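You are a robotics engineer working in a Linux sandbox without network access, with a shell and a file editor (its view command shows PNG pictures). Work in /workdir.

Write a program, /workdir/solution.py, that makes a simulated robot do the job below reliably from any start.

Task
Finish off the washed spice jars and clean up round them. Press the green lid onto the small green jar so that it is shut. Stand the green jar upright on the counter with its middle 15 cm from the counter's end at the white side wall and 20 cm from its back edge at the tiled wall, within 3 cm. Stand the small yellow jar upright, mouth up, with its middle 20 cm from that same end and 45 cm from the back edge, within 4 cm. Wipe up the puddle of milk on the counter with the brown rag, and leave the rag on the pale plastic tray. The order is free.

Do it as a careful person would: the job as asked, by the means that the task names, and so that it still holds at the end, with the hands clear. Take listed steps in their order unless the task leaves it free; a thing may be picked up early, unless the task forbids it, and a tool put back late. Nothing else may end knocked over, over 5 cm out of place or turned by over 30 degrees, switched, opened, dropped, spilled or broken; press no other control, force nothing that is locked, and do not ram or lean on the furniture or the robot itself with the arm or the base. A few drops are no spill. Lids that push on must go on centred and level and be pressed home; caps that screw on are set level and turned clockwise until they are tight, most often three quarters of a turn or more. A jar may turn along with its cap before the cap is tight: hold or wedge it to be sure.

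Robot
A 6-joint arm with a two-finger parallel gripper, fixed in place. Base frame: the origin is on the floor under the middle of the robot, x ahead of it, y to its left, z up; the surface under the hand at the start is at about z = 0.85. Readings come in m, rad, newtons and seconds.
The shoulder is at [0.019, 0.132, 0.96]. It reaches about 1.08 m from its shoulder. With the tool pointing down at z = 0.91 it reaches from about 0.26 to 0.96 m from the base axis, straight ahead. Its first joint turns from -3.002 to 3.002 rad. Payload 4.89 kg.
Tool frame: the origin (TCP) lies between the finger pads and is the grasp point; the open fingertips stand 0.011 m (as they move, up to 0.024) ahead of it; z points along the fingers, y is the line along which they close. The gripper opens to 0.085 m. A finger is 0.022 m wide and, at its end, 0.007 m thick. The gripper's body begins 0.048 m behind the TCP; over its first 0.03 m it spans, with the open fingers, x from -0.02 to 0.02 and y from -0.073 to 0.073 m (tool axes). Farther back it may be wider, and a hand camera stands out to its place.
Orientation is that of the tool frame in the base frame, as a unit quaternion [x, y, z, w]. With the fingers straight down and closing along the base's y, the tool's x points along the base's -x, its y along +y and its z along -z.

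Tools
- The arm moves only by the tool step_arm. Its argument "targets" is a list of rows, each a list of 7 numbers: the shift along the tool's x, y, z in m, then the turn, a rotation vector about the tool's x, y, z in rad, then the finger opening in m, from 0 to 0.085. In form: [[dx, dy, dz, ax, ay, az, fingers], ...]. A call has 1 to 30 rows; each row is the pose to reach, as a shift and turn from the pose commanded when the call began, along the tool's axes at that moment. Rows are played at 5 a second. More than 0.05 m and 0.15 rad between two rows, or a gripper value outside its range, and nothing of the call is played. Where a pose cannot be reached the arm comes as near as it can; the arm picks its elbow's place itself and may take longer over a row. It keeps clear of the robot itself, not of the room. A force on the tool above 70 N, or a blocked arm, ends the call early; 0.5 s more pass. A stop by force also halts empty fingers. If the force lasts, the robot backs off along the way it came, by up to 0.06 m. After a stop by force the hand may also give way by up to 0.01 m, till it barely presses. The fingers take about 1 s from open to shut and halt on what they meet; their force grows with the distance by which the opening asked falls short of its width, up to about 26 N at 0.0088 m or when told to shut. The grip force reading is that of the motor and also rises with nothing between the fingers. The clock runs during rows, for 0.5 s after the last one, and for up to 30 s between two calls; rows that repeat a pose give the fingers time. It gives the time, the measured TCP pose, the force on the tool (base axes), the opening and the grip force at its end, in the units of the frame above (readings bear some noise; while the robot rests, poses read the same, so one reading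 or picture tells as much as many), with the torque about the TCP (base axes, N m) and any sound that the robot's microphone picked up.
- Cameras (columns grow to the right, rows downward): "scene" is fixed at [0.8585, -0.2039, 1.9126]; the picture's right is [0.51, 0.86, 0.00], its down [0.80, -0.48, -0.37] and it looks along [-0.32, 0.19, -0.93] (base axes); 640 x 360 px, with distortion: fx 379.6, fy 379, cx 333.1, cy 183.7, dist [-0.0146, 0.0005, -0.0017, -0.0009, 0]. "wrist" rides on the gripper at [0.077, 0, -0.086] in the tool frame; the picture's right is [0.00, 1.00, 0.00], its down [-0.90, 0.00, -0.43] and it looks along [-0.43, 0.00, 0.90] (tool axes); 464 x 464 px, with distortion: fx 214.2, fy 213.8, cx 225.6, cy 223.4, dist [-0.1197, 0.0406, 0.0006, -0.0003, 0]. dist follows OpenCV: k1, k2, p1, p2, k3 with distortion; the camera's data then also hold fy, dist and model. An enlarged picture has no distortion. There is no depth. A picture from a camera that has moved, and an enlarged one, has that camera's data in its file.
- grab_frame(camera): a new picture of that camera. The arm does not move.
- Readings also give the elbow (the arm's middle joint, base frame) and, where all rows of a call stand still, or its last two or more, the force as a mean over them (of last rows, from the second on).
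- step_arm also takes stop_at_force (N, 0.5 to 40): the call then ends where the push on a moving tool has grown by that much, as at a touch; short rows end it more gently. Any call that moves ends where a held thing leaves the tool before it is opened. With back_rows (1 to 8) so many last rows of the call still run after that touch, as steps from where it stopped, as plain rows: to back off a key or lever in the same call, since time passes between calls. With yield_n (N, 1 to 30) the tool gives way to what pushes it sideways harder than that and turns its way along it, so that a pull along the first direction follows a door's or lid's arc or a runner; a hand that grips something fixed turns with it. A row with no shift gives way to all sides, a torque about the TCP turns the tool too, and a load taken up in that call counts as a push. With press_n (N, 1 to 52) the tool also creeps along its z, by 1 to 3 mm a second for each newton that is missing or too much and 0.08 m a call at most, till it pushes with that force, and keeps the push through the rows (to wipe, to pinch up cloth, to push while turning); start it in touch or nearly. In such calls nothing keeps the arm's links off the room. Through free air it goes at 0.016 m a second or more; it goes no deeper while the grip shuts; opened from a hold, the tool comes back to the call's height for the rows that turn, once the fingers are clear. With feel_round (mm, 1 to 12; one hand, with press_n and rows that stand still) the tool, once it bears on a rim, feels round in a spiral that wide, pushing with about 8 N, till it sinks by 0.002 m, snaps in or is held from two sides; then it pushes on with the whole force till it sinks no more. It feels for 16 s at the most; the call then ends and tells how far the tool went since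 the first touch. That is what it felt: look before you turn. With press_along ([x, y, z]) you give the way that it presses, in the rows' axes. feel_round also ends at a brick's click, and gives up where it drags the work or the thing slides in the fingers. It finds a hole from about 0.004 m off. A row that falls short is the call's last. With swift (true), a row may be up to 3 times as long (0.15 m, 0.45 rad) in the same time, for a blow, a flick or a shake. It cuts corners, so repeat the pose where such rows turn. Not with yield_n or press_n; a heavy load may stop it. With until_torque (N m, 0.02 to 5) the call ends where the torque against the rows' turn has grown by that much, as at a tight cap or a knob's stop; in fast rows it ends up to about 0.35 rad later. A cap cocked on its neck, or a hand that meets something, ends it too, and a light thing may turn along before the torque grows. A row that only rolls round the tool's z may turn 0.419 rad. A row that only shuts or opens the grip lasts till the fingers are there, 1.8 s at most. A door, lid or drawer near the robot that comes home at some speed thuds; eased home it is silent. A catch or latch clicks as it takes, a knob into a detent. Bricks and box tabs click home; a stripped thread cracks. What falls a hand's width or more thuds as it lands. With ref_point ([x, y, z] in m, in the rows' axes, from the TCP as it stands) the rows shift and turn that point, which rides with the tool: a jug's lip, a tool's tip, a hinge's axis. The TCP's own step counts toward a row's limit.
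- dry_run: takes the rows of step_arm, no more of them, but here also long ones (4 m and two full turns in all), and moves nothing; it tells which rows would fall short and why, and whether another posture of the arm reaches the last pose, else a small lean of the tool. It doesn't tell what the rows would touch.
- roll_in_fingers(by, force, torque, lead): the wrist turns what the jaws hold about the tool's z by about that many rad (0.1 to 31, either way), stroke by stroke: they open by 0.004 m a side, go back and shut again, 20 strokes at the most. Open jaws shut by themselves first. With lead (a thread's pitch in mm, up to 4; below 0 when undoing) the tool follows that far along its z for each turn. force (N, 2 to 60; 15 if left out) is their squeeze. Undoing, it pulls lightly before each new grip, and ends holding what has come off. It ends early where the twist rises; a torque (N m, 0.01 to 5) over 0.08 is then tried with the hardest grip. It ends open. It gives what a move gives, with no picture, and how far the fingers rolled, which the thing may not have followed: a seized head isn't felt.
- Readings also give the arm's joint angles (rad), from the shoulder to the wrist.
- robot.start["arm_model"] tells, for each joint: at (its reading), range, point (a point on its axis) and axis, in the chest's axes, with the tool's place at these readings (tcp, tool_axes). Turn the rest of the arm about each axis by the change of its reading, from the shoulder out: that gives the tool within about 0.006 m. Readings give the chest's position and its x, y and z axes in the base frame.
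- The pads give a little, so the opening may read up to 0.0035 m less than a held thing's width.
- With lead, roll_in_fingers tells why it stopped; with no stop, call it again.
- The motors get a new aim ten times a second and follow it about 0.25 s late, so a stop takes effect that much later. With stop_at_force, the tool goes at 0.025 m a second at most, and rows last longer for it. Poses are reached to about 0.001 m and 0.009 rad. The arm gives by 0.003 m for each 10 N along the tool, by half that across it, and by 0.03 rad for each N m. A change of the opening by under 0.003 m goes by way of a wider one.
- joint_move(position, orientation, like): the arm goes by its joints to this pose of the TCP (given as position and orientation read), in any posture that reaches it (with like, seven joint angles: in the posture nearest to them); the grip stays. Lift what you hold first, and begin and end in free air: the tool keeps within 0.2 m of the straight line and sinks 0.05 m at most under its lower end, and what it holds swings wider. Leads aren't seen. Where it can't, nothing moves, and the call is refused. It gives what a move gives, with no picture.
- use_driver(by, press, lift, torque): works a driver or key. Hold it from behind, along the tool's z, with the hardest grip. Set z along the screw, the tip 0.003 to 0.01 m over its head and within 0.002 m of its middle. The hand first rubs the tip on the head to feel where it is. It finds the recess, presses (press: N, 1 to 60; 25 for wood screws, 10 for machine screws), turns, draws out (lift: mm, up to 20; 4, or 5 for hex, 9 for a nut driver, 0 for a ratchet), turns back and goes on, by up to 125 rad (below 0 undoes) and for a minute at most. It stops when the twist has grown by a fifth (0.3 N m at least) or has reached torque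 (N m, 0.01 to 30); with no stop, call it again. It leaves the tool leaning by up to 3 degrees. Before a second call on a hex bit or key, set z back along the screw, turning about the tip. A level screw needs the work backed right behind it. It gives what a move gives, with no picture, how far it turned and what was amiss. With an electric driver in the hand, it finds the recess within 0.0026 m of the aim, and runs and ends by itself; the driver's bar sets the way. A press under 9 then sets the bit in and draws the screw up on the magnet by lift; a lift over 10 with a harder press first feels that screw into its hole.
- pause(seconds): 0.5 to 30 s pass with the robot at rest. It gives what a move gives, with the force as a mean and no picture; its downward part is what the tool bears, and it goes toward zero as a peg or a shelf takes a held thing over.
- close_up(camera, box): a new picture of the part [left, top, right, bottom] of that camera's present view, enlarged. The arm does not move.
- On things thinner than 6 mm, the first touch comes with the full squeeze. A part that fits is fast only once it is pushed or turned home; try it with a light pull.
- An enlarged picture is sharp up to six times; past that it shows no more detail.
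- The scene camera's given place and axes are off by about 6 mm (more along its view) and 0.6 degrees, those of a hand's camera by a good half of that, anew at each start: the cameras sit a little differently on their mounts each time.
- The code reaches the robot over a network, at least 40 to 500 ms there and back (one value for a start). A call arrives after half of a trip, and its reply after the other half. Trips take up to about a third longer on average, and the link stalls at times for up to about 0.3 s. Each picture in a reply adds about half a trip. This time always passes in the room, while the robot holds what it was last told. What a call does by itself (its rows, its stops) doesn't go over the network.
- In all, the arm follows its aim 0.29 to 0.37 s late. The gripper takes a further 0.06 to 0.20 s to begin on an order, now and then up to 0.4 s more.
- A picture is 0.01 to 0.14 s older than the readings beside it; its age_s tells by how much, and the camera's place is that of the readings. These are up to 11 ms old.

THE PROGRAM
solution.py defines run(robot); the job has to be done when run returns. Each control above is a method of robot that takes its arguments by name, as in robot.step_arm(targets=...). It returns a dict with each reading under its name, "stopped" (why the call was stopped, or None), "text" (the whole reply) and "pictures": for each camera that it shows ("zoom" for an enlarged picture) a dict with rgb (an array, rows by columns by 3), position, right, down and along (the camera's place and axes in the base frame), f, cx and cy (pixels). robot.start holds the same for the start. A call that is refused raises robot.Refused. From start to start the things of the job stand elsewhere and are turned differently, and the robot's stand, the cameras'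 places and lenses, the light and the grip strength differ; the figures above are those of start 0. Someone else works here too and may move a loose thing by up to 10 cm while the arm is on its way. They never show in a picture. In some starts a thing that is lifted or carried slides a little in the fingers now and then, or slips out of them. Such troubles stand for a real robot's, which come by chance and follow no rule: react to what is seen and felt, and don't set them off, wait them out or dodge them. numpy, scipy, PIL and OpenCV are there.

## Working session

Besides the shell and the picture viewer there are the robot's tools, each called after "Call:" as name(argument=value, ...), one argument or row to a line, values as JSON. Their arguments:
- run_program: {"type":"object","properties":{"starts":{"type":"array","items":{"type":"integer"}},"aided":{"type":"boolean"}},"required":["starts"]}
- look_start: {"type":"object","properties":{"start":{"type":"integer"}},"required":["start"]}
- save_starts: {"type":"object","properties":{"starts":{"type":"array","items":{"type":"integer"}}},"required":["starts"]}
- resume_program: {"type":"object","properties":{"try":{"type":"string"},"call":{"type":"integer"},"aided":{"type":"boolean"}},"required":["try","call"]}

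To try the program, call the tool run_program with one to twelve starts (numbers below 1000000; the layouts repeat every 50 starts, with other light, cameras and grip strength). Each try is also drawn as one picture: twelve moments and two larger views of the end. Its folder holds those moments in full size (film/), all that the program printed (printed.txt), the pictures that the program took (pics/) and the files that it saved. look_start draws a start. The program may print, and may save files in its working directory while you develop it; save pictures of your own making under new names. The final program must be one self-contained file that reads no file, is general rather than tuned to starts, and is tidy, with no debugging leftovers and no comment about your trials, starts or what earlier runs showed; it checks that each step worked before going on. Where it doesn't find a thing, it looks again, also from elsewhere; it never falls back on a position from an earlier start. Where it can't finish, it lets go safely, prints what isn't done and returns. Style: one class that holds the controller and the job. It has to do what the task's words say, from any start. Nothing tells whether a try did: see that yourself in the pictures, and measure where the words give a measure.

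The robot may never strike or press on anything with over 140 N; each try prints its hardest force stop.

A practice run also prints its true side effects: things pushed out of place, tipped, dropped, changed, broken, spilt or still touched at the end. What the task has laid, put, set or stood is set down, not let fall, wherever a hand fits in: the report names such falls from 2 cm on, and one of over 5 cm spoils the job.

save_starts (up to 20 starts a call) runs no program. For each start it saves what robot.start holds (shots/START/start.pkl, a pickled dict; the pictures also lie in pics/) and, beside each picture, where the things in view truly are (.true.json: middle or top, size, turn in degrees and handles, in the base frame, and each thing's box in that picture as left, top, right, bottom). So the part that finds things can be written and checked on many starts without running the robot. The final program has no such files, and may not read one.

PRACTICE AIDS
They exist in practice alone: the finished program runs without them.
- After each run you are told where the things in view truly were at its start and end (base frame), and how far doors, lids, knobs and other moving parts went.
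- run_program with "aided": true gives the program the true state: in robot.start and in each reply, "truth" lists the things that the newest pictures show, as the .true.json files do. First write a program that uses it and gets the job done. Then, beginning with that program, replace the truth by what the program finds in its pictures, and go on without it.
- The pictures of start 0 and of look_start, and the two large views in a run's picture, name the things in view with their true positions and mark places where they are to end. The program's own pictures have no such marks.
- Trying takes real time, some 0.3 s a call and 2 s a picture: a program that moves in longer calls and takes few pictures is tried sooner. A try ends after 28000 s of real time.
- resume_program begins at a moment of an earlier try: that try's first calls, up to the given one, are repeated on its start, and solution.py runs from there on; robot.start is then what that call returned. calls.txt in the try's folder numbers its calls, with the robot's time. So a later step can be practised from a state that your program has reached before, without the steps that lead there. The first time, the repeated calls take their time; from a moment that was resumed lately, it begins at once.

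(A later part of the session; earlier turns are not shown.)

```bash
cd /workdir; sed -n 860,1276p solution.py
```

```text
        costs = np.abs(leans)
        for view in earlier:
            sight = (point - view.origin) / np.linalg.norm(point - view.origin)
            angles = np.arccos(np.clip(self.tool_axes(poses)[..., 2] @ sight, -1, 1))
            costs = costs + 3 * np.maximum(0.5 - angles, 0)
        self.travel(poses, costs)
        return self.snap()

    def judge(self, kind, views, fits):
        """The thing that explains the close-ups, or None while that is in doubt.

        What has been dropped may lie propped up, as on the tray's rim; that takes three views.
        """
        scores = np.mean([[fit.score for fit in look] for look in fits], 0)
        ranked = [(scores[index], fits[0][index]) for index in np.argsort(-scores)]
        score, best = ranked[0]
        rival = next(other for other, fit in ranked if fit.kind != best.kind or fit.axis @ best.axis < 0.85)
        thing = self.make_thing(best.kind, best.centre, best.axis)
        if score > max(0.68, rival + 0.1) and self.outside_rim(thing.points).min() > 0:
            return thing
        if len(views) < 3:
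            return None
        guesses = [fit for _, fit in ranked if fit.kind == kind][:8]
        propped = max((self.fit_propped(views, guess) for guess in guesses), key=lambda fit: fit.score)
        if propped.score > max(score + 0.03, 0.45) and propped.axis @ best.axis < 0.99:
            return self.make_thing(kind, propped.centre, propped.axis)
        return thing if score > 0.42 else None

    def examine(self, kind, offset):
        """What of that colour is at its noted place, seen from more sides if need be, or None."""
        shape, views, fits = KINDS[kind], [], []
        if shape.colour not in self.things:
            return None
        alike = [name for name, other in KINDS.items() if other.colour == shape.colour]
        expected = np.append(self.things[shape.colour].centre[:2], COUNTER + shape.height)
        for _ in range(6):
            view = self.look_at(expected, offset, views)
            spots = self.spots(shape.colour, [view], expected[2], shape.patch, 0.15)
            spots = [spot.centre for spot in spots if np.linalg.norm(spot.centre - expected) < 0.15]
            if not spots:
                return None
            if np.linalg.norm(spots[0] - expected) > (0.06 if views else 0.035):
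                expected, views, fits = spots[0], [], []
                self.note(self.resting(self.things[shape.colour].kind, expected))
                continue
            if not shape.outline:
                return self.resting(kind, spots[0])
            views.append(self.enlarge(view, spots[0], 0.08))
            fits.append([fit for name in alike for fit in self.fit_rests(views[-1], name, spots[0])])
            thing = self.judge(kind, views, fits)
            if thing or len(views) == 3:
                return thing
        return None

    def locate(self, kind, offset=(0.05, 0, 0.12)):
        """Take a close look at the thing; where it is not there, look round for it."""
        thing = self.examine(kind, offset)
        if thing is None and not self.load:
            self.survey(self.tour())
            thing = self.examine(kind, offset)
        if thing is None:
            raise RuntimeError(f"the {kind} was not found")
        return self.note(thing)

    def still_there(self, thing):
        """Whether the hand camera shows the thing where it was noted."""
        shape, view = KINDS[thing.kind], self.snap()
        if not shape.outline:
            spots = self.spots(shape.colour, [view], COUNTER + shape.height, shape.patch, 0.3)
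            return bool(spots) and np.linalg.norm((spots[0].centre - thing.centre)[:2]) < 0.012
        maps = self.edge_maps(view, thing.kind, thing.centre)
        fit = self.fit_outline(view, maps, thing.kind, thing.centre, thing.axis)
        return fit.score > 0.4 and np.linalg.norm(fit.centre - thing.centre) < 0.006

    # ------------------------------------------------------------------ picking and placing

    def grips(self, thing):
        """Clear poses that hold the thing as it rests, with the numbers of their holds and their costs."""
        table, tilt = np.array(KINDS[thing.kind].holds), np.arccos(np.clip(thing.axis[2], -1, 1))
        if abs(thing.axis[2]) > 0.99:
            yaws, tilts = YAWS, np.full(len(YAWS), tilt)
        else:
            yaws, tilts = np.arctan2(thing.axis[1], thing.axis[0]) + [0, np.pi], np.array([tilt, -tilt])
        leans = self.wrap(np.radians(table[:, :1]) - tilts)
        holds, sides = np.nonzero(np.abs(leans) < STEEPEST)
        _, along, back, width, opening, costs = table[holds].T
        poses = self.poses_at(thing.centre + np.outer(along, thing.axis), yaws[sides], leans[holds, sides],
                              np.outer(back, UP))
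        room = np.full(len(poses), np.inf)
        for wide in np.unique(opening):
            same = opening == wide
            for share, fingers in (0, width[same].min()), (0, wide), (0.5, wide), (1, wide):
                here = self.backed_off(poses[same], share * APPROACH)
                room[same] = np.minimum(room[same], self.clearance(here, fingers, None, thing.colour, True))
        costs = costs + 0.3 * poses[:, 4] ** 2 + 20 * np.maximum(0.025 - room, 0)
        clear = room > MARGIN
        return Record(poses=poses[clear], holds=holds[clear], costs=costs[clear])

    def as_load(self, thing, pose, hold):
        """The thing as the hand will carry it when it is picked at that pose."""
        local = (thing.points - pose[:3]) @ self.tool_axes(pose)
        width, opening = KINDS[thing.kind].holds[hold][3:5]
        return Record(kind=thing.kind, balls=np.column_stack([local, np.full(len(local), 0.002)]),
                      width=width, opening=opening, origin=thing, pose=pose)

    def plan_shift(self, thing, goal):
        """The load that the thing will be and the way to carry it to the goal, low if possible, or None."""
        picks, puts = self.grips(thing), self.grips(goal)
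        yaws = picks.poses[:, 3, None]
        costs = (picks.costs[:, None] + puts.costs + 0.1 * np.abs(yaws - puts.poses[:, 3])
                 + 0.03 * np.abs(yaws - self.pose[3]))
        pairs = np.argwhere(picks.holds[:, None] == puts.holds)
        plan, least = None, np.inf
        for first, second in sorted(pairs, key=lambda pair: costs[tuple(pair)])[:24]:
            pick, put, cost = picks.poses[first], puts.poses[second], costs[first, second]
            load = self.as_load(thing, pick, picks.holds[first])
            way = cost < least and next(self.routes(pick, put, load.width, load, thing.colour), None)
            if not way:
                continue
            cost += 5 * max(way[1][2] - max(pick[2], put[2]) - 0.03, 0)
            there = cost < least and next(self.routes(self.pose, self.backed_off(pick), load.opening), None)
            if there and self.arm_allows([*there, pick, *way, self.backed_off(put)]):
                plan, least = Record(load=load, way=way, goal=goal), cost
        return plan

    def plan_any(self, thing, goals):
        """A plan to bring the thing to the first of the goals that allows it, or None."""
        holds = self.grips(thing).holds
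        goals = (goal for goal in goals if np.isin(self.grips(goal).holds, holds).any())
        return next(filter(None, (self.plan_shift(thing, goal) for goal in islice(goals, 6))), None)

    def free_places(self, thing, near, room):
        """Level places with that much room round them, off the milk, the nearest first."""
        points = self.grid(near, 0.45, 0.03, COUNTER).reshape(-1, 3)
        outside = self.outside_tray(points)
        free = self.inside_counter(points, 0.1) & ((outside > room) | (outside < -TRAY_BORDER - room))
        for other in self.obstacles(thing.colour):
            free &= np.linalg.norm((points - other.centre)[:, :2], axis=1) > other.radius + room
        for drop in self.milk[::20]:
            free &= np.linalg.norm(points - drop, axis=1) > room
        return sorted(points[free], key=lambda point: np.linalg.norm((point - near)[:2]))

    def reach_for(self, load):
        """Bring the open hand before the thing, and make sure that it has not been moved."""
        self.placed.discard(load.kind)
        self.set_fingers(load.opening)
        self.travel(self.backed_off(load.pose))
        if not self.still_there(load.origin):
            if np.linalg.norm(self.locate(load.kind).centre - load.origin.centre) > 0.005:
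                raise RuntimeError(f"the {load.kind} has been moved")
            self.travel(self.backed_off(load.pose))
        self.settle(self.backed_off(load.pose))

    def pick(self, load):
        self.reach_for(load)
        if self.move([load.pose], 0.005, stop_at_force=3):
            self.move([self.backed_off(load.pose)])
            raise RuntimeError(f"the fingers met something on their way round the {load.kind}")
        self.settle(load.pose)
        self.set_fingers(0.0)
        self.load = load
        if abs(self.reading["grip_width"] - load.width) > 0.006:
            self.release()
            raise RuntimeError(f"the fingers did not close on the {load.kind}")
        del self.things[load.origin.colour]

    def release(self):
        opening, self.load = self.load.opening, None
        self.set_fingers(opening)
        self.move([self.backed_off(self.pose)], 0.015)

    def set_down(self, way, goal):
        """Carry the load along the way, set it down by feel and take the hand off."""
        self.move(way[:-1])
        self.settle(way[-2])
        if not self.touch_down(way[-1], 0.015):
            raise RuntimeError(f"no surface was felt under the {goal.kind}")
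        self.note(goal)
        self.placed.add(goal.kind)
        self.release()

    def shift(self, thing, goals):
        """Bring the thing to a goal, or to a place from which that can be done; whether there was a way."""
        plan = self.plan_any(thing, goals)
        if plan is None and goals and len(self.grips(thing).holds):
            holds = np.concatenate([self.grips(goal).holds for goal in goals])
            stops = (self.resting(thing.kind, place, axis)
                     for place in self.free_places(thing, thing.centre, 0.06)[:120:3]
                     for axis in self.tilted_axes(KINDS[thing.kind].tilts) if axis[2] > -0.9)
            stops = (stop for stop in stops if np.abs(stop.points - thing.points).max() > 0.005
                     and np.isin(self.grips(stop).holds, holds).sum() >= 2)
            plan = self.plan_any(thing, stops)
        if plan:
            self.pick(plan.load)
            self.set_down(plan.way, plan.goal)
        return plan is not None

    def put_away(self):
        """Set down what the hand holds, where it came from or close by, and lift the hand clear."""
        if self.load:
            origin = self.load.origin
            way = next(self.routes(self.pose, self.load.pose, self.load.width, self.load), None)
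            self.set_down(way or [self.pose, self.load.pose], origin)
        self.set_fingers(WIDE)
        self.move([self.raised(self.pose, max(COUNTER + 0.15 - self.pose[2], 0))], 0.02)

    # ------------------------------------------------------------------ the jars

    def stand_at_goal(self, kind):
        """Whether the jar stands at its goal; if not, bring it there or a step nearer."""
        back, side, error = GOALS[kind]
        place, jar = self.counter_point(back, side), self.locate(kind)
        if jar.kind != kind:
            self.shut = False
            raise RuntimeError("the lid has come off the green jar")
        if kind in self.placed and jar.axis[2] > 0.99 and np.linalg.norm((jar.centre - place)[:2]) < error:
            return True
        nearby = [place] + [place + self.level_axes(yaw) @ [error / 2, 0, 0] for yaw in YAWS[::6]]
        if not self.shift(jar, [self.resting(kind, point) for point in nearby]):
            raise RuntimeError(f"there is no way to bring the {kind} to its place")
        return False

    def lid_over(self, jar, gap=0.018):
        return self.make_thing("green lid", jar.centre + (LID_SEAT + gap) * UP)

    def can_press(self, jar, ways=4):
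        """Whether the jar stands upright and apart, and the hand can come down on it in that many ways."""
        apart = all(np.linalg.norm((other.centre - jar.centre)[:2]) > other.radius + 0.05
                    for other in self.others)
        return apart and jar.axis[2] > 0.99 and len(self.grips(self.lid_over(jar)).poses) >= ways

    def shut_green_jar(self):
        """Whether the lid is fast on the jar; if not, press it on, or lay out lid or jar for that."""
        if self.shut:
            return True
        lid = self.locate("green lid")
        sits_loose = lid.kind == "shut jar"
        if not sits_loose and (lid.axis[2] < 0.99 or lid.top > COUNTER + 0.04):
            if not self.lay_lid_flat(lid):
                self.stand_apart(self.locate("green jar"), lid)
            return False
        jar = lid if sits_loose else self.locate("green jar")
        in_hand = self.lid_over(jar, 0.003) if sits_loose else lid
        if self.can_press(jar) and (plan := self.plan_shift(in_hand, self.lid_over(jar))):
            self.pick(plan.load)
            jar = self.note(self.resting("green jar", jar.centre))
            self.press_lid(jar if sits_loose else self.locate("green jar", (0.07, 0, 0.09)))
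        else:
            self.stand_apart(jar, lid)
        return False

    def lay_lid_flat(self, lid):
        """Lay a fallen lid knob up, if there is a way; held by its edge, it is set on edge to tip flat."""
        places = self.free_places(lid, lid.centre, 0.07)[:40:5]
        return self.shift(lid, [self.resting("green lid", place, axis) for tilt in (0, 30, 45, 55)
                                for place in places for axis in self.tilted_axes([tilt])])

    def stand_apart(self, jar, lid):
        """Stand the green jar on the open counter, with room for the hand round it and round the lid."""
        def roomy(thing):
            return np.linalg.norm((thing.centre - lid.centre)[:2]) > 0.15 and self.can_press(thing, 16)

        goals = (self.resting(jar.kind, place) for place in self.free_places(jar, jar.centre, 0.06)
                 if not self.over_tray(place))
        if roomy(jar) or not self.shift(jar, list(islice(filter(roomy, goals), 12))):
            raise RuntimeError("there is no way to bring the lid and the green jar together")

    def press_lid(self, jar):
        """Set the held lid on the jar, level and centred, and press it home."""
        if not self.can_press(jar):
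            raise RuntimeError("the lid cannot be pressed on where the jar is now")
        over = self.grips(self.lid_over(jar))
        self.settle(self.travel(over.poses, over.costs))
        if not self.touch_down(self.raised(self.pose, -0.018), 0.012):
            raise RuntimeError("the jar was not felt under the lid")
        self.stand_still(10, press_n=30, feel_round=4)
        self.shut = self.shut or self.lid_holds()
        if not self.shut:
            raise RuntimeError("the lid did not snap on")
        self.note(self.resting("shut jar", self.pose[:3]))
        self.release()

    def lid_holds(self):
        """Lift the lid aside and see whether the jar has come along; if so, set it down again."""
        pressed, below = self.pose, self.resting("green jar", self.pose[:3]).centre
        self.move([self.raised(pressed, 0.1)], 0.006)
        view = self.look_at(below, (0.06, 0, 0.16))
        maps = self.edge_maps(view, "green jar", below)
        if self.fit_outline(view, maps, "green jar", below, UP).score > 0.5:
            return False
        self.move([self.raised(pressed, 0.1)])
        return self.touch_down(pressed, 0.004)

    # ------------------------------------------------------------------ the milk

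    def pick_rag(self):
        rag = self.locate("rag")
        grips = self.grips(rag)
        if not len(grips.poses):
            raise RuntimeError("the rag is out of reach")
        pose = grips.poses[np.argmin(grips.costs + 0.05 * np.abs(grips.poses[:, 3] - self.pose[3]))]
        load = self.as_load(rag, pose, hold=0)
        self.reach_for(load)
        self.touch_down(pose, 0.025, force=4)
        self.opening = 0.0
        self.stand_still(8, press_n=6)
        self.load = load
        self.move([self.raised(self.pose, 0.06)], 0.012)
        del self.things["rag"]

    def wipe(self, milk):
        """Draw the rag over the points in lanes, back and forth, from the middle outward."""
        middle = np.append((milk.min(0) + milk.max(0))[:2] / 2, COUNTER + 0.032)
        options = []
        for yaw in self.poses_at(middle, YAWS, 0.0)[:, 3]:
            axes = self.level_axes(yaw)
            local = (milk - middle) @ axes
            low, high = local.min(0), local.max(0)
            lanes = np.linspace(low[0], high[0], int(np.ceil((high[0] - low[0]) / 0.03)) + 1)
            lanes = lanes[np.argsort(np.abs(lanes - lanes.mean()), kind="stable")]
            ends = (low[1] - 0.04, high[1] + 0.04)
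            poses = np.array([[*(middle + axes @ [lane, end, 0]), yaw, 0]
                              for count, lane in enumerate(lanes) for end in ends[::(-1) ** count]])
            room = self.clearance(self.between(poses, 0.02), 0.0, self.load, resting=True).min()
            options.append((min(room, 0.015) - 0.002 * abs(yaw - self.pose[3]), poses))
        poses = max(options, key=lambda option: option[0])[1]
        self.travel(self.raised(poses[0], 0.05))
        if not self.touch_down(poses[0], 0.02):
            raise RuntimeError("the counter was not felt under the rag")
        for pose in poses[1:]:
            self.move([np.array([*pose[:2], self.pose[2], *pose[3:]])], 0.008, press_n=6)
        self.move([self.raised(self.pose, 0.06)], 0.012)

    def milk_left(self):
        """The milk that two views from different sides show where the puddle was."""
        middle, views = self.milk.mean(0), []
        for lean in (-0.25, 0.2):
            self.travel(self.poses_at(middle, YAWS, lean, (0.1, 0, 0.2)))
            views.append(self.snap())
        points, milk = self.find_milk(views, middle, 0.12, 0.002)
        left = points[ndimage.binary_opening(milk)]
        return left[np.linalg.norm(left[:, None] - self.milk, axis=2).min(1) < 0.02]

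    def wipe_milk(self):
        """Whether the milk is gone; if not, wipe: twice over all the puddle, then over what is left."""
        if self.wiped:
            return True
        if not len(self.milk):
            self.survey(self.tour())
            if not len(self.milk):
                raise RuntimeError("the milk was not found")
        if not self.load:
            self.pick_rag()
        left = self.milk if self.wipes < 2 else self.milk_left()
        # Specks that outlast several wipes are pale veins of the counter.
        self.wiped = self.wipes >= 2 and len(left) < (5 if self.wipes < 4 else 40)
        if not self.wiped:
            self.wipe(left)
            self.wipes += 1
        return self.wiped

    def leave_rag(self):
        """Whether the rag lies on the tray; if not, lay it there."""
        if self.tray is None:
            self.find_tray(self.tour())
            if self.tray is None:
                raise RuntimeError("the tray was not found")
        if not self.load:
            if "rag" in self.placed and self.outside_tray(self.locate("rag").centre) < -0.07:
                return True
            self.pick_rag()
        for place in self.free_places(self.load.origin, self.tray.centre, 0.06)[:20]:
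            goal = self.resting("rag", place)
            grips = self.grips(goal)
            if self.over_tray(place) and len(grips.poses):
                self.travel(self.raised(grips.poses, 0.06), grips.costs)
                self.set_down([self.pose, self.raised(self.pose, -0.06)], goal)
                return False
        raise RuntimeError("there is no room for the rag on the tray")

    # ------------------------------------------------------------------ the whole job

    def pursue(self, step):
        """Repeat a step till it reports that it is done; clear up after each trouble."""
        for _ in range(7):
            try:
                if self.troubled:
                    self.put_away()
                    self.troubled = False
                if step():
                    return True
            except (RuntimeError, self.robot.Refused) as trouble:
                print(f"Trouble: {trouble}.")
                self.troubled = True
        return False

    def withdraw(self):
        self.travel(HOME)
        return True

    def run(self):
        """Work through the steps, then go through them again to see that all still holds."""
        steps = {"shutting the green jar": self.shut_green_jar,
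                 "placing the green jar": lambda: self.shut_green_jar() and self.stand_at_goal("shut jar"),
                 "placing the yellow jar": lambda: self.stand_at_goal("yellow jar"),
                 "wiping up the milk": self.wipe_milk,
                 "leaving the rag on the tray": self.leave_rag}
        undone = list(steps)
        if self.pursue(self.get_bearings):
            for _ in range(2):
                undone = [name for name, step in steps.items() if not self.pursue(step)]
            self.pursue(self.withdraw)
        print("Not done: " + "; ".join(undone) + "." if undone else "The job is done.")


def run(robot):
    JarJob(robot).run()
```

View /workdir/view/ends_018_0.png

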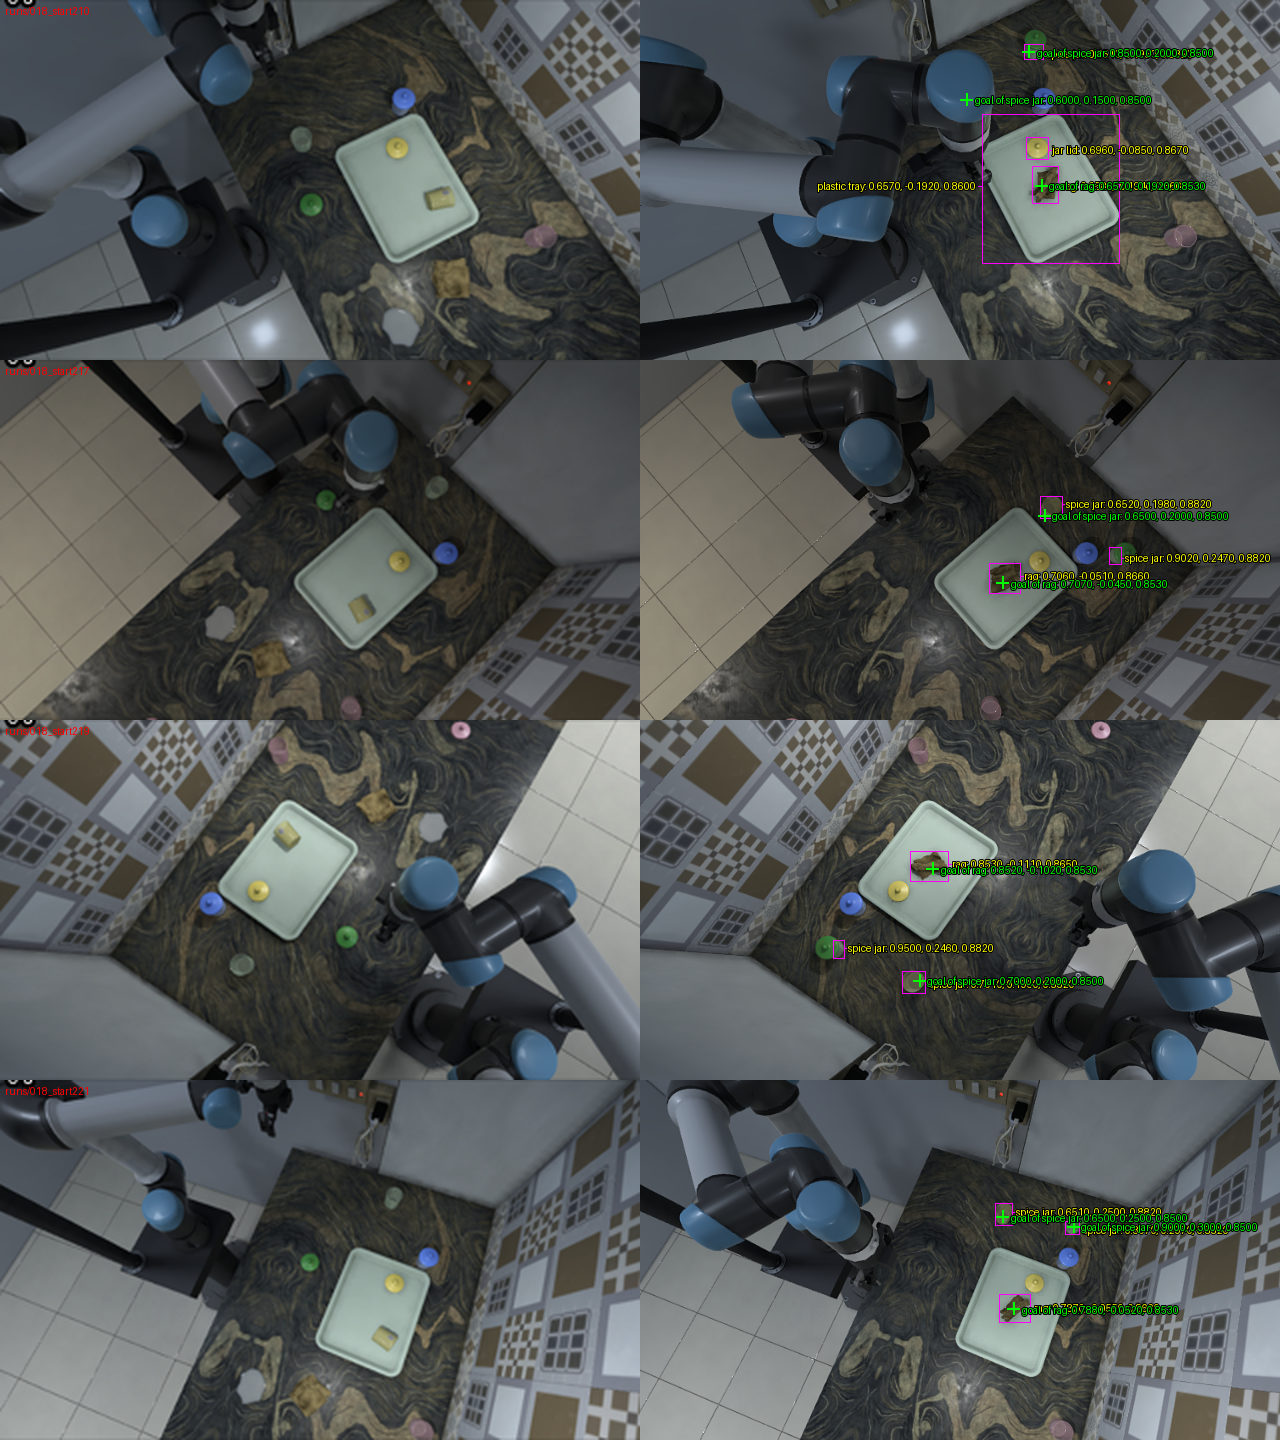

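View /workdir/view/ends_018_1.png

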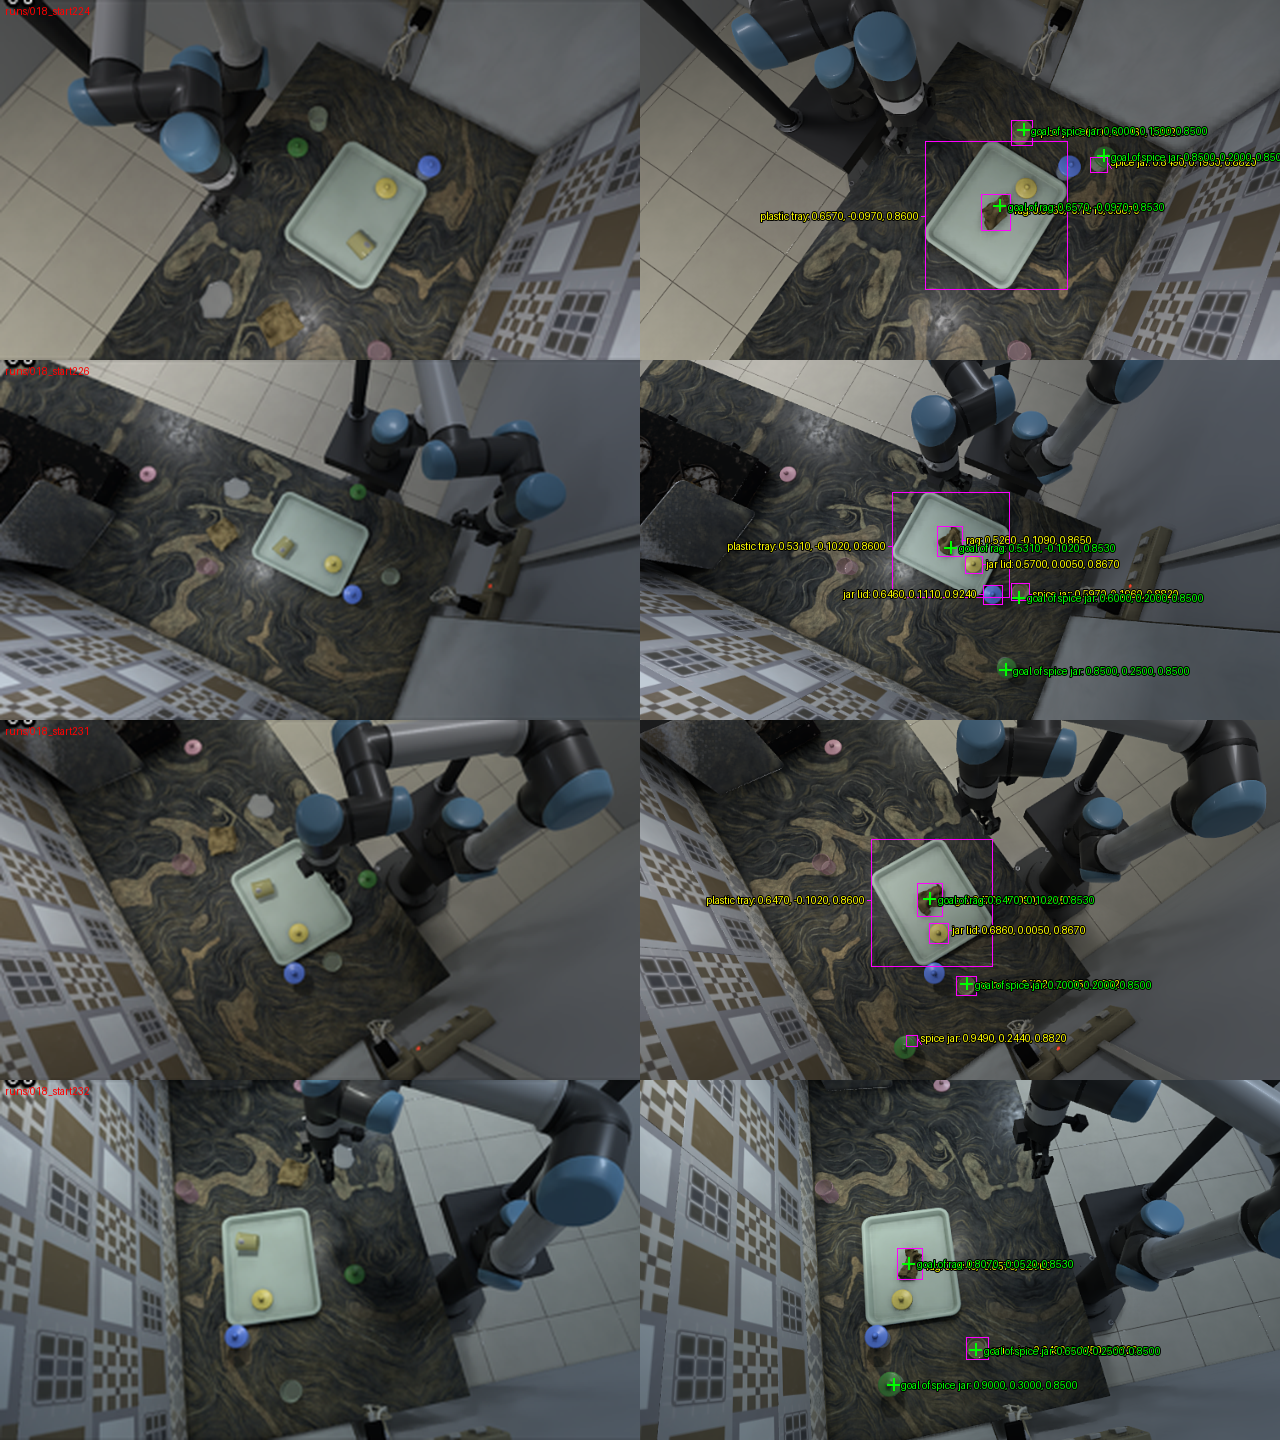

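View /workdir/view/ends_018_2.png

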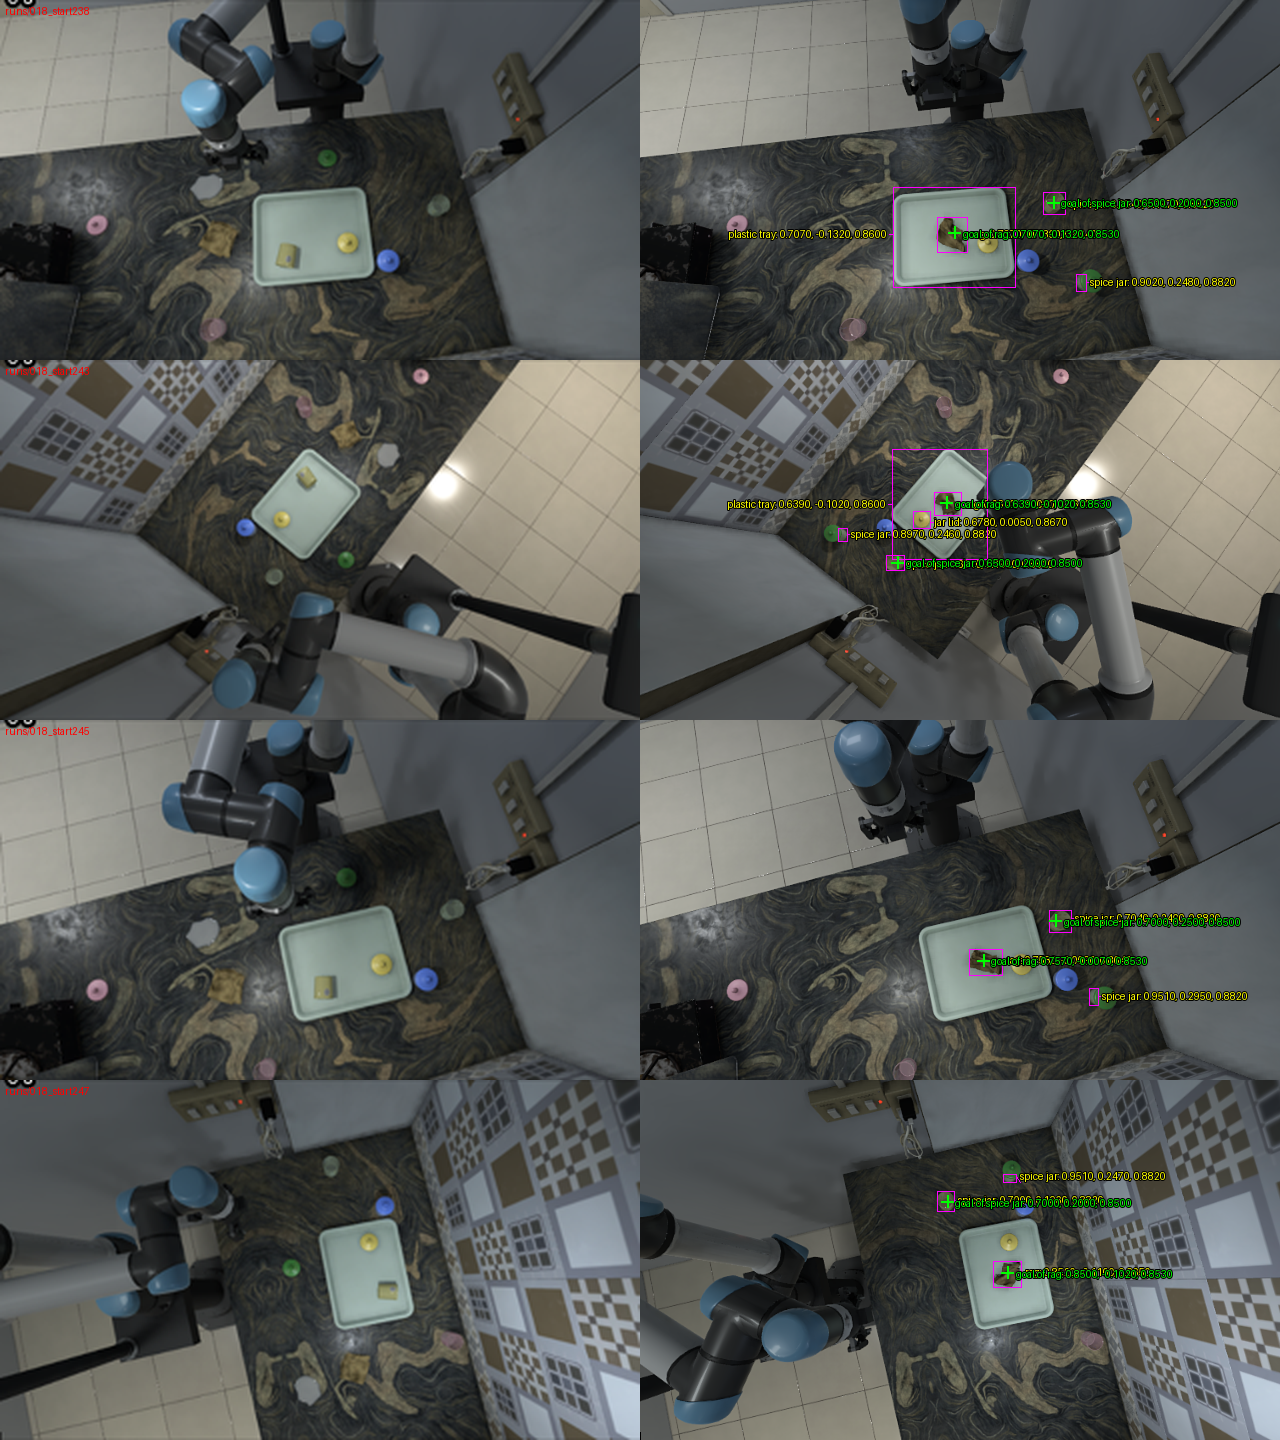

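Call:
run_program(
  starts=[316,322,323,325,327,329,330,334,336,339,342,348],
)

```text
start 316: the program ran to its end; ended at 384 s after 190 calls; force stops 0; side effects: none; picture: runs/019_start316/film.png
truly, at the start (base frame, m): spice jar middle [0.772, 0.252, 0.882], turned -106.0 degrees; left counter corner top [0.85, 0.19, 0.85], turned -90.0 degrees; spice jar middle [0.813, -0.181, 0.879], turned -106.0 degrees; rag middle [0.729, -0.473, 0.856]; plastic tray top [0.757, -0.099, 0.853], turned -93.0 degrees; jar lid middle [0.5, -0.017, 0.865], turned -90.0 degrees; plastic tray middle [0.757, -0.099, 0.86], turned -93.0 degrees; jar lid middle [0.796, 0.008, 0.867], turned -90.0 degrees; charging cable middle [0.647, 0.306, 1.017]
truly, at the end (base frame, m): spice jar middle [0.95, 0.195, 0.882], turned -140.0 degrees; left counter corner top [0.85, 0.19, 0.85], turned -90.0 degrees; spice jar middle [0.701, 0.147, 0.882], turned -25.0 degrees; rag middle [0.753, -0.105, 0.869]; plastic tray top [0.757, -0.099, 0.853], turned -93.0 degrees
truly, parts that move: socket switch turns from -8 (shut) to 8 (open) degrees: 8 at the start, 8 to 8 on the way, 8 at the end; counter lamp switch turns from -8 (shut) to 8 (open) degrees: 8 at the start, 8 to 8 on the way, 8 at the end; room light switch turns from -8 (shut) to 8 (open) degrees: 8 at the start, 8 to 8 on the way, 8 at the end; left guard wing turns from 0 (shut) to 60 (open) degrees: 0 at the start, 0 to 0 on the way, 0 at the end
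The job is done.

start 322: the program ran to its end; ended at 336 s after 152 calls; force stops 0; side effects: none; picture: runs/019_start322/film.png
truly, at the start (base frame, m): spice jar middle [0.527, 0.028, 0.882], turned 179.0 degrees; left counter corner top [0.877, -0.254, 0.85], turned -135.0 degrees; spice jar middle [0.463, -0.439, 0.879], turned -151.0 degrees; rag middle [0.323, -0.638, 0.856]; plastic tray top [0.481, -0.342, 0.853], turned -138.0 degrees; plastic tray middle [0.481, -0.342, 0.86], turned -138.0 degrees; jar lid middle [0.357, -0.102, 0.865], turned -135.0 degrees; jar lid middle [0.584, -0.294, 0.867], turned -135.0 degrees; spice jar middle [0.435, -0.718, 0.882], turned -135.0 degrees
truly, at the end (base frame, m): spice jar middle [0.949, -0.321, 0.882], turned 180.0 degrees; left counter corner top [0.877, -0.254, 0.85], turned -135.0 degrees; spice jar middle [0.737, -0.181, 0.882], turned -160.0 degrees; rag middle [0.475, -0.342, 0.865]; plastic tray top [0.481, -0.342, 0.853], turned -138.0 degrees; counter lamp switch middle [0.771, 0.107, 1.166], turned to 8.0 degrees (shut -8.0, open 8.0); socket switch middle [0.806, 0.071, 1.166], turned to 8.0 degrees (shut -8.0, open 8.0); jar lid middle [0.584, -0.294, 0.867], turned -135.0 degrees; phone charger middle [0.848, -0.019, 1.152], turned 44.0 degrees; plastic tray middle [0.481, -0.342, 0.86], turned -138.0 degrees; charging cable middle [0.816, -0.029, 1.017]; jar lid middle [0.713, -0.273, 0.924], turned -135.0 degrees; mains plug middle [0.847, 0.001, 1.103], turned 33.0 degrees; spare cord middle [0.821, -0.007, 1.009]
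truly, parts that move: room light switch turns from -8 (shut) to 8 (open) degrees: 8 at the start, 8 to 8 on the way, 8 at the end; counter lamp switch turns from -8 (shut) to 8 (open) degrees: 8 at the start, 8 to 8 on the way, 8 at the end; left guard wing turns from 0 (shut) to 60 (open) degrees: 0 at the start, 0 to 0 on the way, 0 at the end; socket switch turns from -8 (shut) to 8 (open) degrees: 8 at the start, 8 to 8 on the way, 8 at the end
The job is done.

start 323: the program ran to its end; ended at 348 s after 163 calls; force stops 0; side effects: none; picture: runs/019_start323/film.png
truly, at the start (base frame, m): spice jar middle [0.572, 0.114, 0.882], turned 22.0 degrees; left counter corner top [0.8, 0.19, 0.85], turned -90.0 degrees; spice jar middle [0.815, -0.234, 0.879], turned -106.0 degrees; rag middle [0.679, -0.473, 0.856]; plastic tray top [0.759, -0.152, 0.853], turned -93.0 degrees; jar lid middle [0.502, -0.07, 0.865], turned -90.0 degrees
truly, at the end (base frame, m): left counter corner top [0.8, 0.19, 0.85], turned -90.0 degrees; spice jar middle [0.65, 0.149, 0.882], turned -39.0 degrees; rag middle [0.755, -0.152, 0.865]; plastic tray top [0.759, -0.152, 0.853], turned -93.0 degrees
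truly, parts that move: socket switch turns from -8 (shut) to 8 (open) degrees: 8 at the start, 8 to 8 on the way, 8 at the end; counter lamp switch turns from -8 (shut) to 8 (open) degrees: 8 at the start, 8 to 8 on the way, 8 at the end; room light switch turns from -8 (shut) to 8 (open) degrees: 8 at the start, 8 to 8 on the way, 8 at the end
The job is done.

start 325: the program ran to its end; ended at 300 s after 158 calls; force stops 0; side effects: none; picture: runs/019_start325/film.png
truly, at the start (base frame, m): spice jar middle [0.717, 0.225, 0.882], turned -118.0 degrees; left counter corner top [0.85, 0.24, 0.85], turned -90.0 degrees; spice jar middle [0.891, -0.183, 0.879], turned -106.0 degrees; rag middle [0.729, -0.423, 0.856]; plastic tray top [0.835, -0.102, 0.853], turned -93.0 degrees; jar lid middle [0.578, -0.02, 0.865], turned -90.0 degrees
truly, at the end (base frame, m): left counter corner top [0.85, 0.24, 0.85], turned -90.0 degrees; spice jar middle [0.701, 0.197, 0.882], turned -39.0 degrees; rag middle [0.834, -0.103, 0.867]; plastic tray top [0.835, -0.102, 0.853], turned -93.0 degrees
truly, parts that move: socket switch turns from -8 (shut) to 8 (open) degrees: 8 at the start, 8 to 8 on the way, 8 at the end; counter lamp switch turns from -8 (shut) to 8 (open) degrees: 8 at the start, 8 to 8 on the way, 8 at the end; room light switch turns from -8 (shut) to 8 (open) degrees: 8 at the start, 8 to 8 on the way, 8 at the end
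The job is done.

start 327: the program ran to its end; ended at 337 s after 174 calls; force stops 0; side effects: none; picture: runs/019_start327/film.png
truly, at the start (base frame, m): spice jar middle [0.565, 0.158, 0.882], turned 10.0 degrees; left counter corner top [0.75, 0.24, 0.85], turned -90.0 degrees; spice jar middle [0.838, -0.183, 0.879], turned -106.0 degrees; rag middle [0.629, -0.423, 0.856]; plastic tray top [0.782, -0.102, 0.853], turned -93.0 degrees
truly, at the end (base frame, m): spice jar middle [0.855, 0.247, 0.882], turned 13.0 degrees; left counter corner top [0.75, 0.24, 0.85], turned -90.0 degrees; spice jar middle [0.603, 0.198, 0.882], turned -39.0 degrees; rag middle [0.78, -0.108, 0.866]; plastic tray top [0.782, -0.102, 0.853], turned -93.0 degrees
truly, parts that move: socket switch turns from -8 (shut) to 8 (open) degrees: 8 at the start, 8 to 8 on the way, 8 at the end; counter lamp switch turns from -8 (shut) to 8 (open) degrees: 8 at the start, 8 to 8 on the way, 8 at the end; room light switch turns from -8 (shut) to 8 (open) degrees: 8 at the start, 8 to 8 on the way, 8 at the end
The job is done.

start 329: the program ran to its end; ended at 306 s after 161 calls; force stops 0; side effects: none; picture: runs/019_start329/film.png
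truly, at the start (base frame, m): spice jar middle [0.273, 0.097, 0.882], turned -87.0 degrees; left counter corner top [0.75, 0.24, 0.85], turned -90.0 degrees; spice jar middle [0.589, -0.184, 0.879], turned -106.0 degrees; rag middle [0.629, -0.423, 0.856]; plastic tray top [0.533, -0.102, 0.853], turned -93.0 degrees; spice jar middle [0.766, -0.4, 0.882], turned -90.0 degrees; jar lid middle [0.538, -0.805, 0.865], turned -90.0 degrees; plastic tray middle [0.533, -0.102, 0.86], turned -93.0 degrees; left guard wing middle [0.85, -0.853, 1.009], turned to 0.0 degrees (shut 0.0, open 60.0)
truly, at the end (base frame, m): spice jar middle [0.85, 0.247, 0.882], turned -176.0 degrees; left counter corner top [0.75, 0.24, 0.85], turned -90.0 degrees; spice jar middle [0.602, 0.196, 0.882], turned -114.0 degrees; rag middle [0.531, -0.106, 0.867]; plastic tray top [0.533, -0.102, 0.853], turned -93.0 degrees; plastic tray middle [0.533, -0.102, 0.86], turned -93.0 degrees; jar lid middle [0.572, 0.005, 0.867], turned -90.0 degrees; jar lid middle [0.648, 0.111, 0.924], turned -90.0 degrees
truly, parts that move: left guard wing turns from 0 (shut) to 60 (open) degrees: 0 at the start, 0 to 0 on the way, 0 at the end; socket switch turns from -8 (shut) to 8 (open) degrees: 8 at the start, 8 to 8 on the way, 8 at the end; counter lamp switch turns from -8 (shut) to 8 (open) degrees: 8 at the start, 8 to 8 on the way, 8 at the end; room light switch turns from -8 (shut) to 8 (open) degrees: 8 at the start, 8 to 8 on the way, 8 at the end
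The job is done.

start 330: the program ran to its end; ended at 324 s after 153 calls; force stops 0; side effects: none; picture: runs/019_start330/film.png
truly, at the start (base frame, m): spice jar middle [0.383, 0.196, 0.882], turned -125.0 degrees; left counter corner top [0.75, 0.24, 0.85], turned -90.0 degrees; spice jar middle [0.619, -0.183, 0.879], turned -106.0 degrees; rag middle [0.629, -0.423, 0.856]; plastic tray top [0.563, -0.102, 0.853], turned -93.0 degrees
truly, at the end (base frame, m): spice jar middle [0.851, 0.248, 0.882], turned -124.0 degrees; left counter corner top [0.75, 0.24, 0.85], turned -90.0 degrees; spice jar middle [0.6, 0.195, 0.882], turned -114.0 degrees; rag middle [0.562, -0.108, 0.865]; plastic tray top [0.563, -0.102, 0.853], turned -93.0 degrees; plastic tray middle [0.563, -0.102, 0.86], turned -93.0 degrees; jar lid middle [0.602, 0.005, 0.867], turned -90.0 degrees; jar lid middle [0.678, 0.111, 0.924], turned -90.0 degrees
truly, parts that move: socket switch turns from -8 (shut) to 8 (open) degrees: 8 at the start, 8 to 8 on the way, 8 at the end; counter lamp switch turns from -8 (shut) to 8 (open) degrees: 8 at the start, 8 to 8 on the way, 8 at the end; room light switch turns from -8 (shut) to 8 (open) degrees: 8 at the start, 8 to 8 on the way, 8 at the end; left guard wing turns from 0 (shut) to 60 (open) degrees: 0 at the start, 0 to 0 on the way, 0 at the end
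The job is done.

start 334: the program ran to its end; ended at 325 s after 148 calls; force stops 0; side effects: none; picture: runs/019_start334/film.png
truly, at the start (base frame, m): spice jar middle [0.481, 0.227, 0.882], turned -31.0 degrees; left counter corner top [0.8, 0.24, 0.85], turned -90.0 degrees; spice jar middle [0.663, -0.183, 0.879], turned -106.0 degrees; rag middle [0.679, -0.423, 0.856]; plastic tray top [0.607, -0.102, 0.853], turned -93.0 degrees; jar lid middle [0.35, -0.02, 0.865], turned -90.0 degrees
truly, at the end (base frame, m): spice jar middle [0.902, 0.245, 0.882], turned -34.0 degrees; left counter corner top [0.8, 0.24, 0.85], turned -90.0 degrees; spice jar middle [0.653, 0.196, 0.882], turned -114.0 degrees; rag middle [0.6, -0.108, 0.865]; plastic tray top [0.607, -0.102, 0.853], turned -93.0 degrees; plastic tray middle [0.607, -0.102, 0.86], turned -93.0 degrees; jar lid middle [0.646, 0.005, 0.867], turned -90.0 degrees
truly, parts that move: socket switch turns from -8 (shut) to 8 (open) degrees: 8 at the start, 8 to 8 on the way, 8 at the end; counter lamp switch turns from -8 (shut) to 8 (open) degrees: 8 at the start, 8 to 8 on the way, 8 at the end; room light switch turns from -8 (shut) to 8 (open) degrees: 8 at the start, 8 to 8 on the way, 8 at the end; left guard wing turns from 0 (shut) to 60 (open) degrees: 0 at the start, 0 to 0 on the way, 0 at the end
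The job is done.

start 336: the program ran to its end; ended at 320 s after 165 calls; force stops 0; side effects: none; picture: runs/019_start336/film.png
truly, at the start (base frame, m): spice jar middle [0.706, 0.203, 0.882], turned 89.0 degrees; left counter corner top [0.8, 0.24, 0.85], turned -90.0 degrees; spice jar middle [0.88, -0.184, 0.879], turned -106.0 degrees; rag middle [0.679, -0.423, 0.856]; plastic tray top [0.824, -0.102, 0.853], turned -93.0 degrees; jar lid middle [0.567, -0.02, 0.865], turned -90.0 degrees; plastic tray middle [0.824, -0.102, 0.86], turned -93.0 degrees; jar lid middle [0.863, 0.005, 0.867], turned -90.0 degrees
truly, at the end (base frame, m): left counter corner top [0.8, 0.24, 0.85], turned -90.0 degrees; spice jar middle [0.651, 0.196, 0.882], turned -9.0 degrees; rag middle [0.824, -0.109, 0.866]; plastic tray top [0.824, -0.102, 0.853], turned -93.0 degrees
truly, parts that move: socket switch turns from -8 (shut) to 8 (open) degrees: 8 at the start, 8 to 8 on the way, 8 at the end; counter lamp switch turns from -8 (shut) to 8 (open) degrees: 8 at the start, 8 to 8 on the way, 8 at the end; room light switch turns from -8 (shut) to 8 (open) degrees: 8 at the start, 8 to 8 on the way, 8 at the end
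The job is done.

start 339: the program ran to its end; ended at 365 s after 171 calls; force stops 0; side effects: none; picture: runs/019_start339/film.png
truly, at the start (base frame, m): spice jar middle [0.818, 0.265, 0.882], turned 165.0 degrees; left counter corner top [0.8, 0.24, 0.85], turned -90.0 degrees; spice jar middle [0.842, -0.183, 0.879], turned -106.0 degrees; rag middle [0.679, -0.423, 0.856]; plastic tray top [0.786, -0.102, 0.853], turned -93.0 degrees; socket switch middle [0.52, 0.421, 1.166], turned to 8.0 degrees (shut -8.0, open 8.0); phone charger middle [0.613, 0.386, 1.152], turned 89.0 degrees; mains plug middle [0.598, 0.4, 1.103], turned 78.0 degrees; charging cable middle [0.597, 0.356, 1.017]; spare cord middle [0.586, 0.375, 1.009]; duster middle [0.592, 0.416, 0.965]; cable connector middle [0.597, 0.364, 0.911], turned -78.0 degrees; jar lid middle [0.529, -0.02, 0.865], turned -90.0 degrees
truly, at the end (base frame, m): spice jar middle [0.903, 0.246, 0.882], turned 166.0 degrees; left counter corner top [0.8, 0.24, 0.85], turned -90.0 degrees; spice jar middle [0.654, 0.199, 0.882], turned -41.0 degrees; rag middle [0.782, -0.104, 0.867]; plastic tray top [0.786, -0.102, 0.853], turned -93.0 degrees
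truly, parts that move: socket switch turns from -8 (shut) to 8 (open) degrees: 8 at the start, 8 to 8 on the way, 8 at the end
The job is done.

start 342: the program ran to its end; ended at 333 s after 164 calls; force stops 0; side effects: none; picture: runs/019_start342/film.png
truly, at the start (base frame, m): spice jar middle [0.427, 0.174, 0.882], turned 82.0 degrees; left counter corner top [0.8, 0.24, 0.85], turned -90.0 degrees; spice jar middle [0.735, -0.184, 0.879], turned -106.0 degrees; rag middle [0.679, -0.423, 0.856]; plastic tray top [0.679, -0.102, 0.853], turned -93.0 degrees; plastic tray middle [0.679, -0.102, 0.86], turned -93.0 degrees; jar lid middle [0.422, -0.02, 0.865], turned -90.0 degrees; jar lid middle [0.718, 0.005, 0.867], turned -90.0 degrees; jar lid middle [0.794, 0.111, 0.924], turned -90.0 degrees; spice jar middle [0.794, 0.111, 0.882], turned -90.0 degrees
truly, at the end (base frame, m): spice jar middle [0.898, 0.247, 0.882], turned 8.0 degrees; left counter corner top [0.8, 0.24, 0.85], turned -90.0 degrees; spice jar middle [0.649, 0.196, 0.882], turned -69.0 degrees; rag middle [0.676, -0.104, 0.864]; plastic tray top [0.679, -0.102, 0.853], turned -93.0 degrees; plastic tray middle [0.679, -0.102, 0.86], turned -93.0 degrees
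truly, parts that move: socket switch turns from -8 (shut) to 8 (open) degrees: 8 at the start, 8 to 8 on the way, 8 at the end; counter lamp switch turns from -8 (shut) to 8 (open) degrees: 8 at the start, 8 to 8 on the way, 8 at the end; room light switch turns from -8 (shut) to 8 (open) degrees: 8 at the start, 8 to 8 on the way, 8 at the end
The job is done.

start 348: the program ran to its end; ended at 374 s after 163 calls; force stops 0; side effects: none; picture: runs/019_start348/film.png
truly, at the start (base frame, m): spice jar middle [0.846, 0.161, 0.882], turned -84.0 degrees; left counter corner top [0.85, 0.24, 0.85], turned -90.0 degrees; spice jar middle [0.896, -0.184, 0.879], turned -106.0 degrees; rag middle [0.729, -0.423, 0.856]; plastic tray top [0.84, -0.102, 0.853], turned -93.0 degrees; jar lid middle [0.583, -0.02, 0.865], turned -90.0 degrees
truly, at the end (base frame, m): left counter corner top [0.85, 0.24, 0.85], turned -90.0 degrees; spice jar middle [0.702, 0.199, 0.882], turned -25.0 degrees; rag middle [0.842, -0.108, 0.865]; plastic tray top [0.84, -0.102, 0.853], turned -93.0 degrees
truly, parts that move: socket switch turns from -8 (shut) to 8 (open) degrees: 8 at the start, 8 to 8 on the way, 8 at the end; counter lamp switch turns from -8 (shut) to 8 (open) degrees: 8 at the start, 8 to 8 on the way, 8 at the end; room light switch turns from -8 (shut) to 8 (open) degrees: 8 at the start, 8 to 8 on the way, 8 at the end
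The job is done.
```

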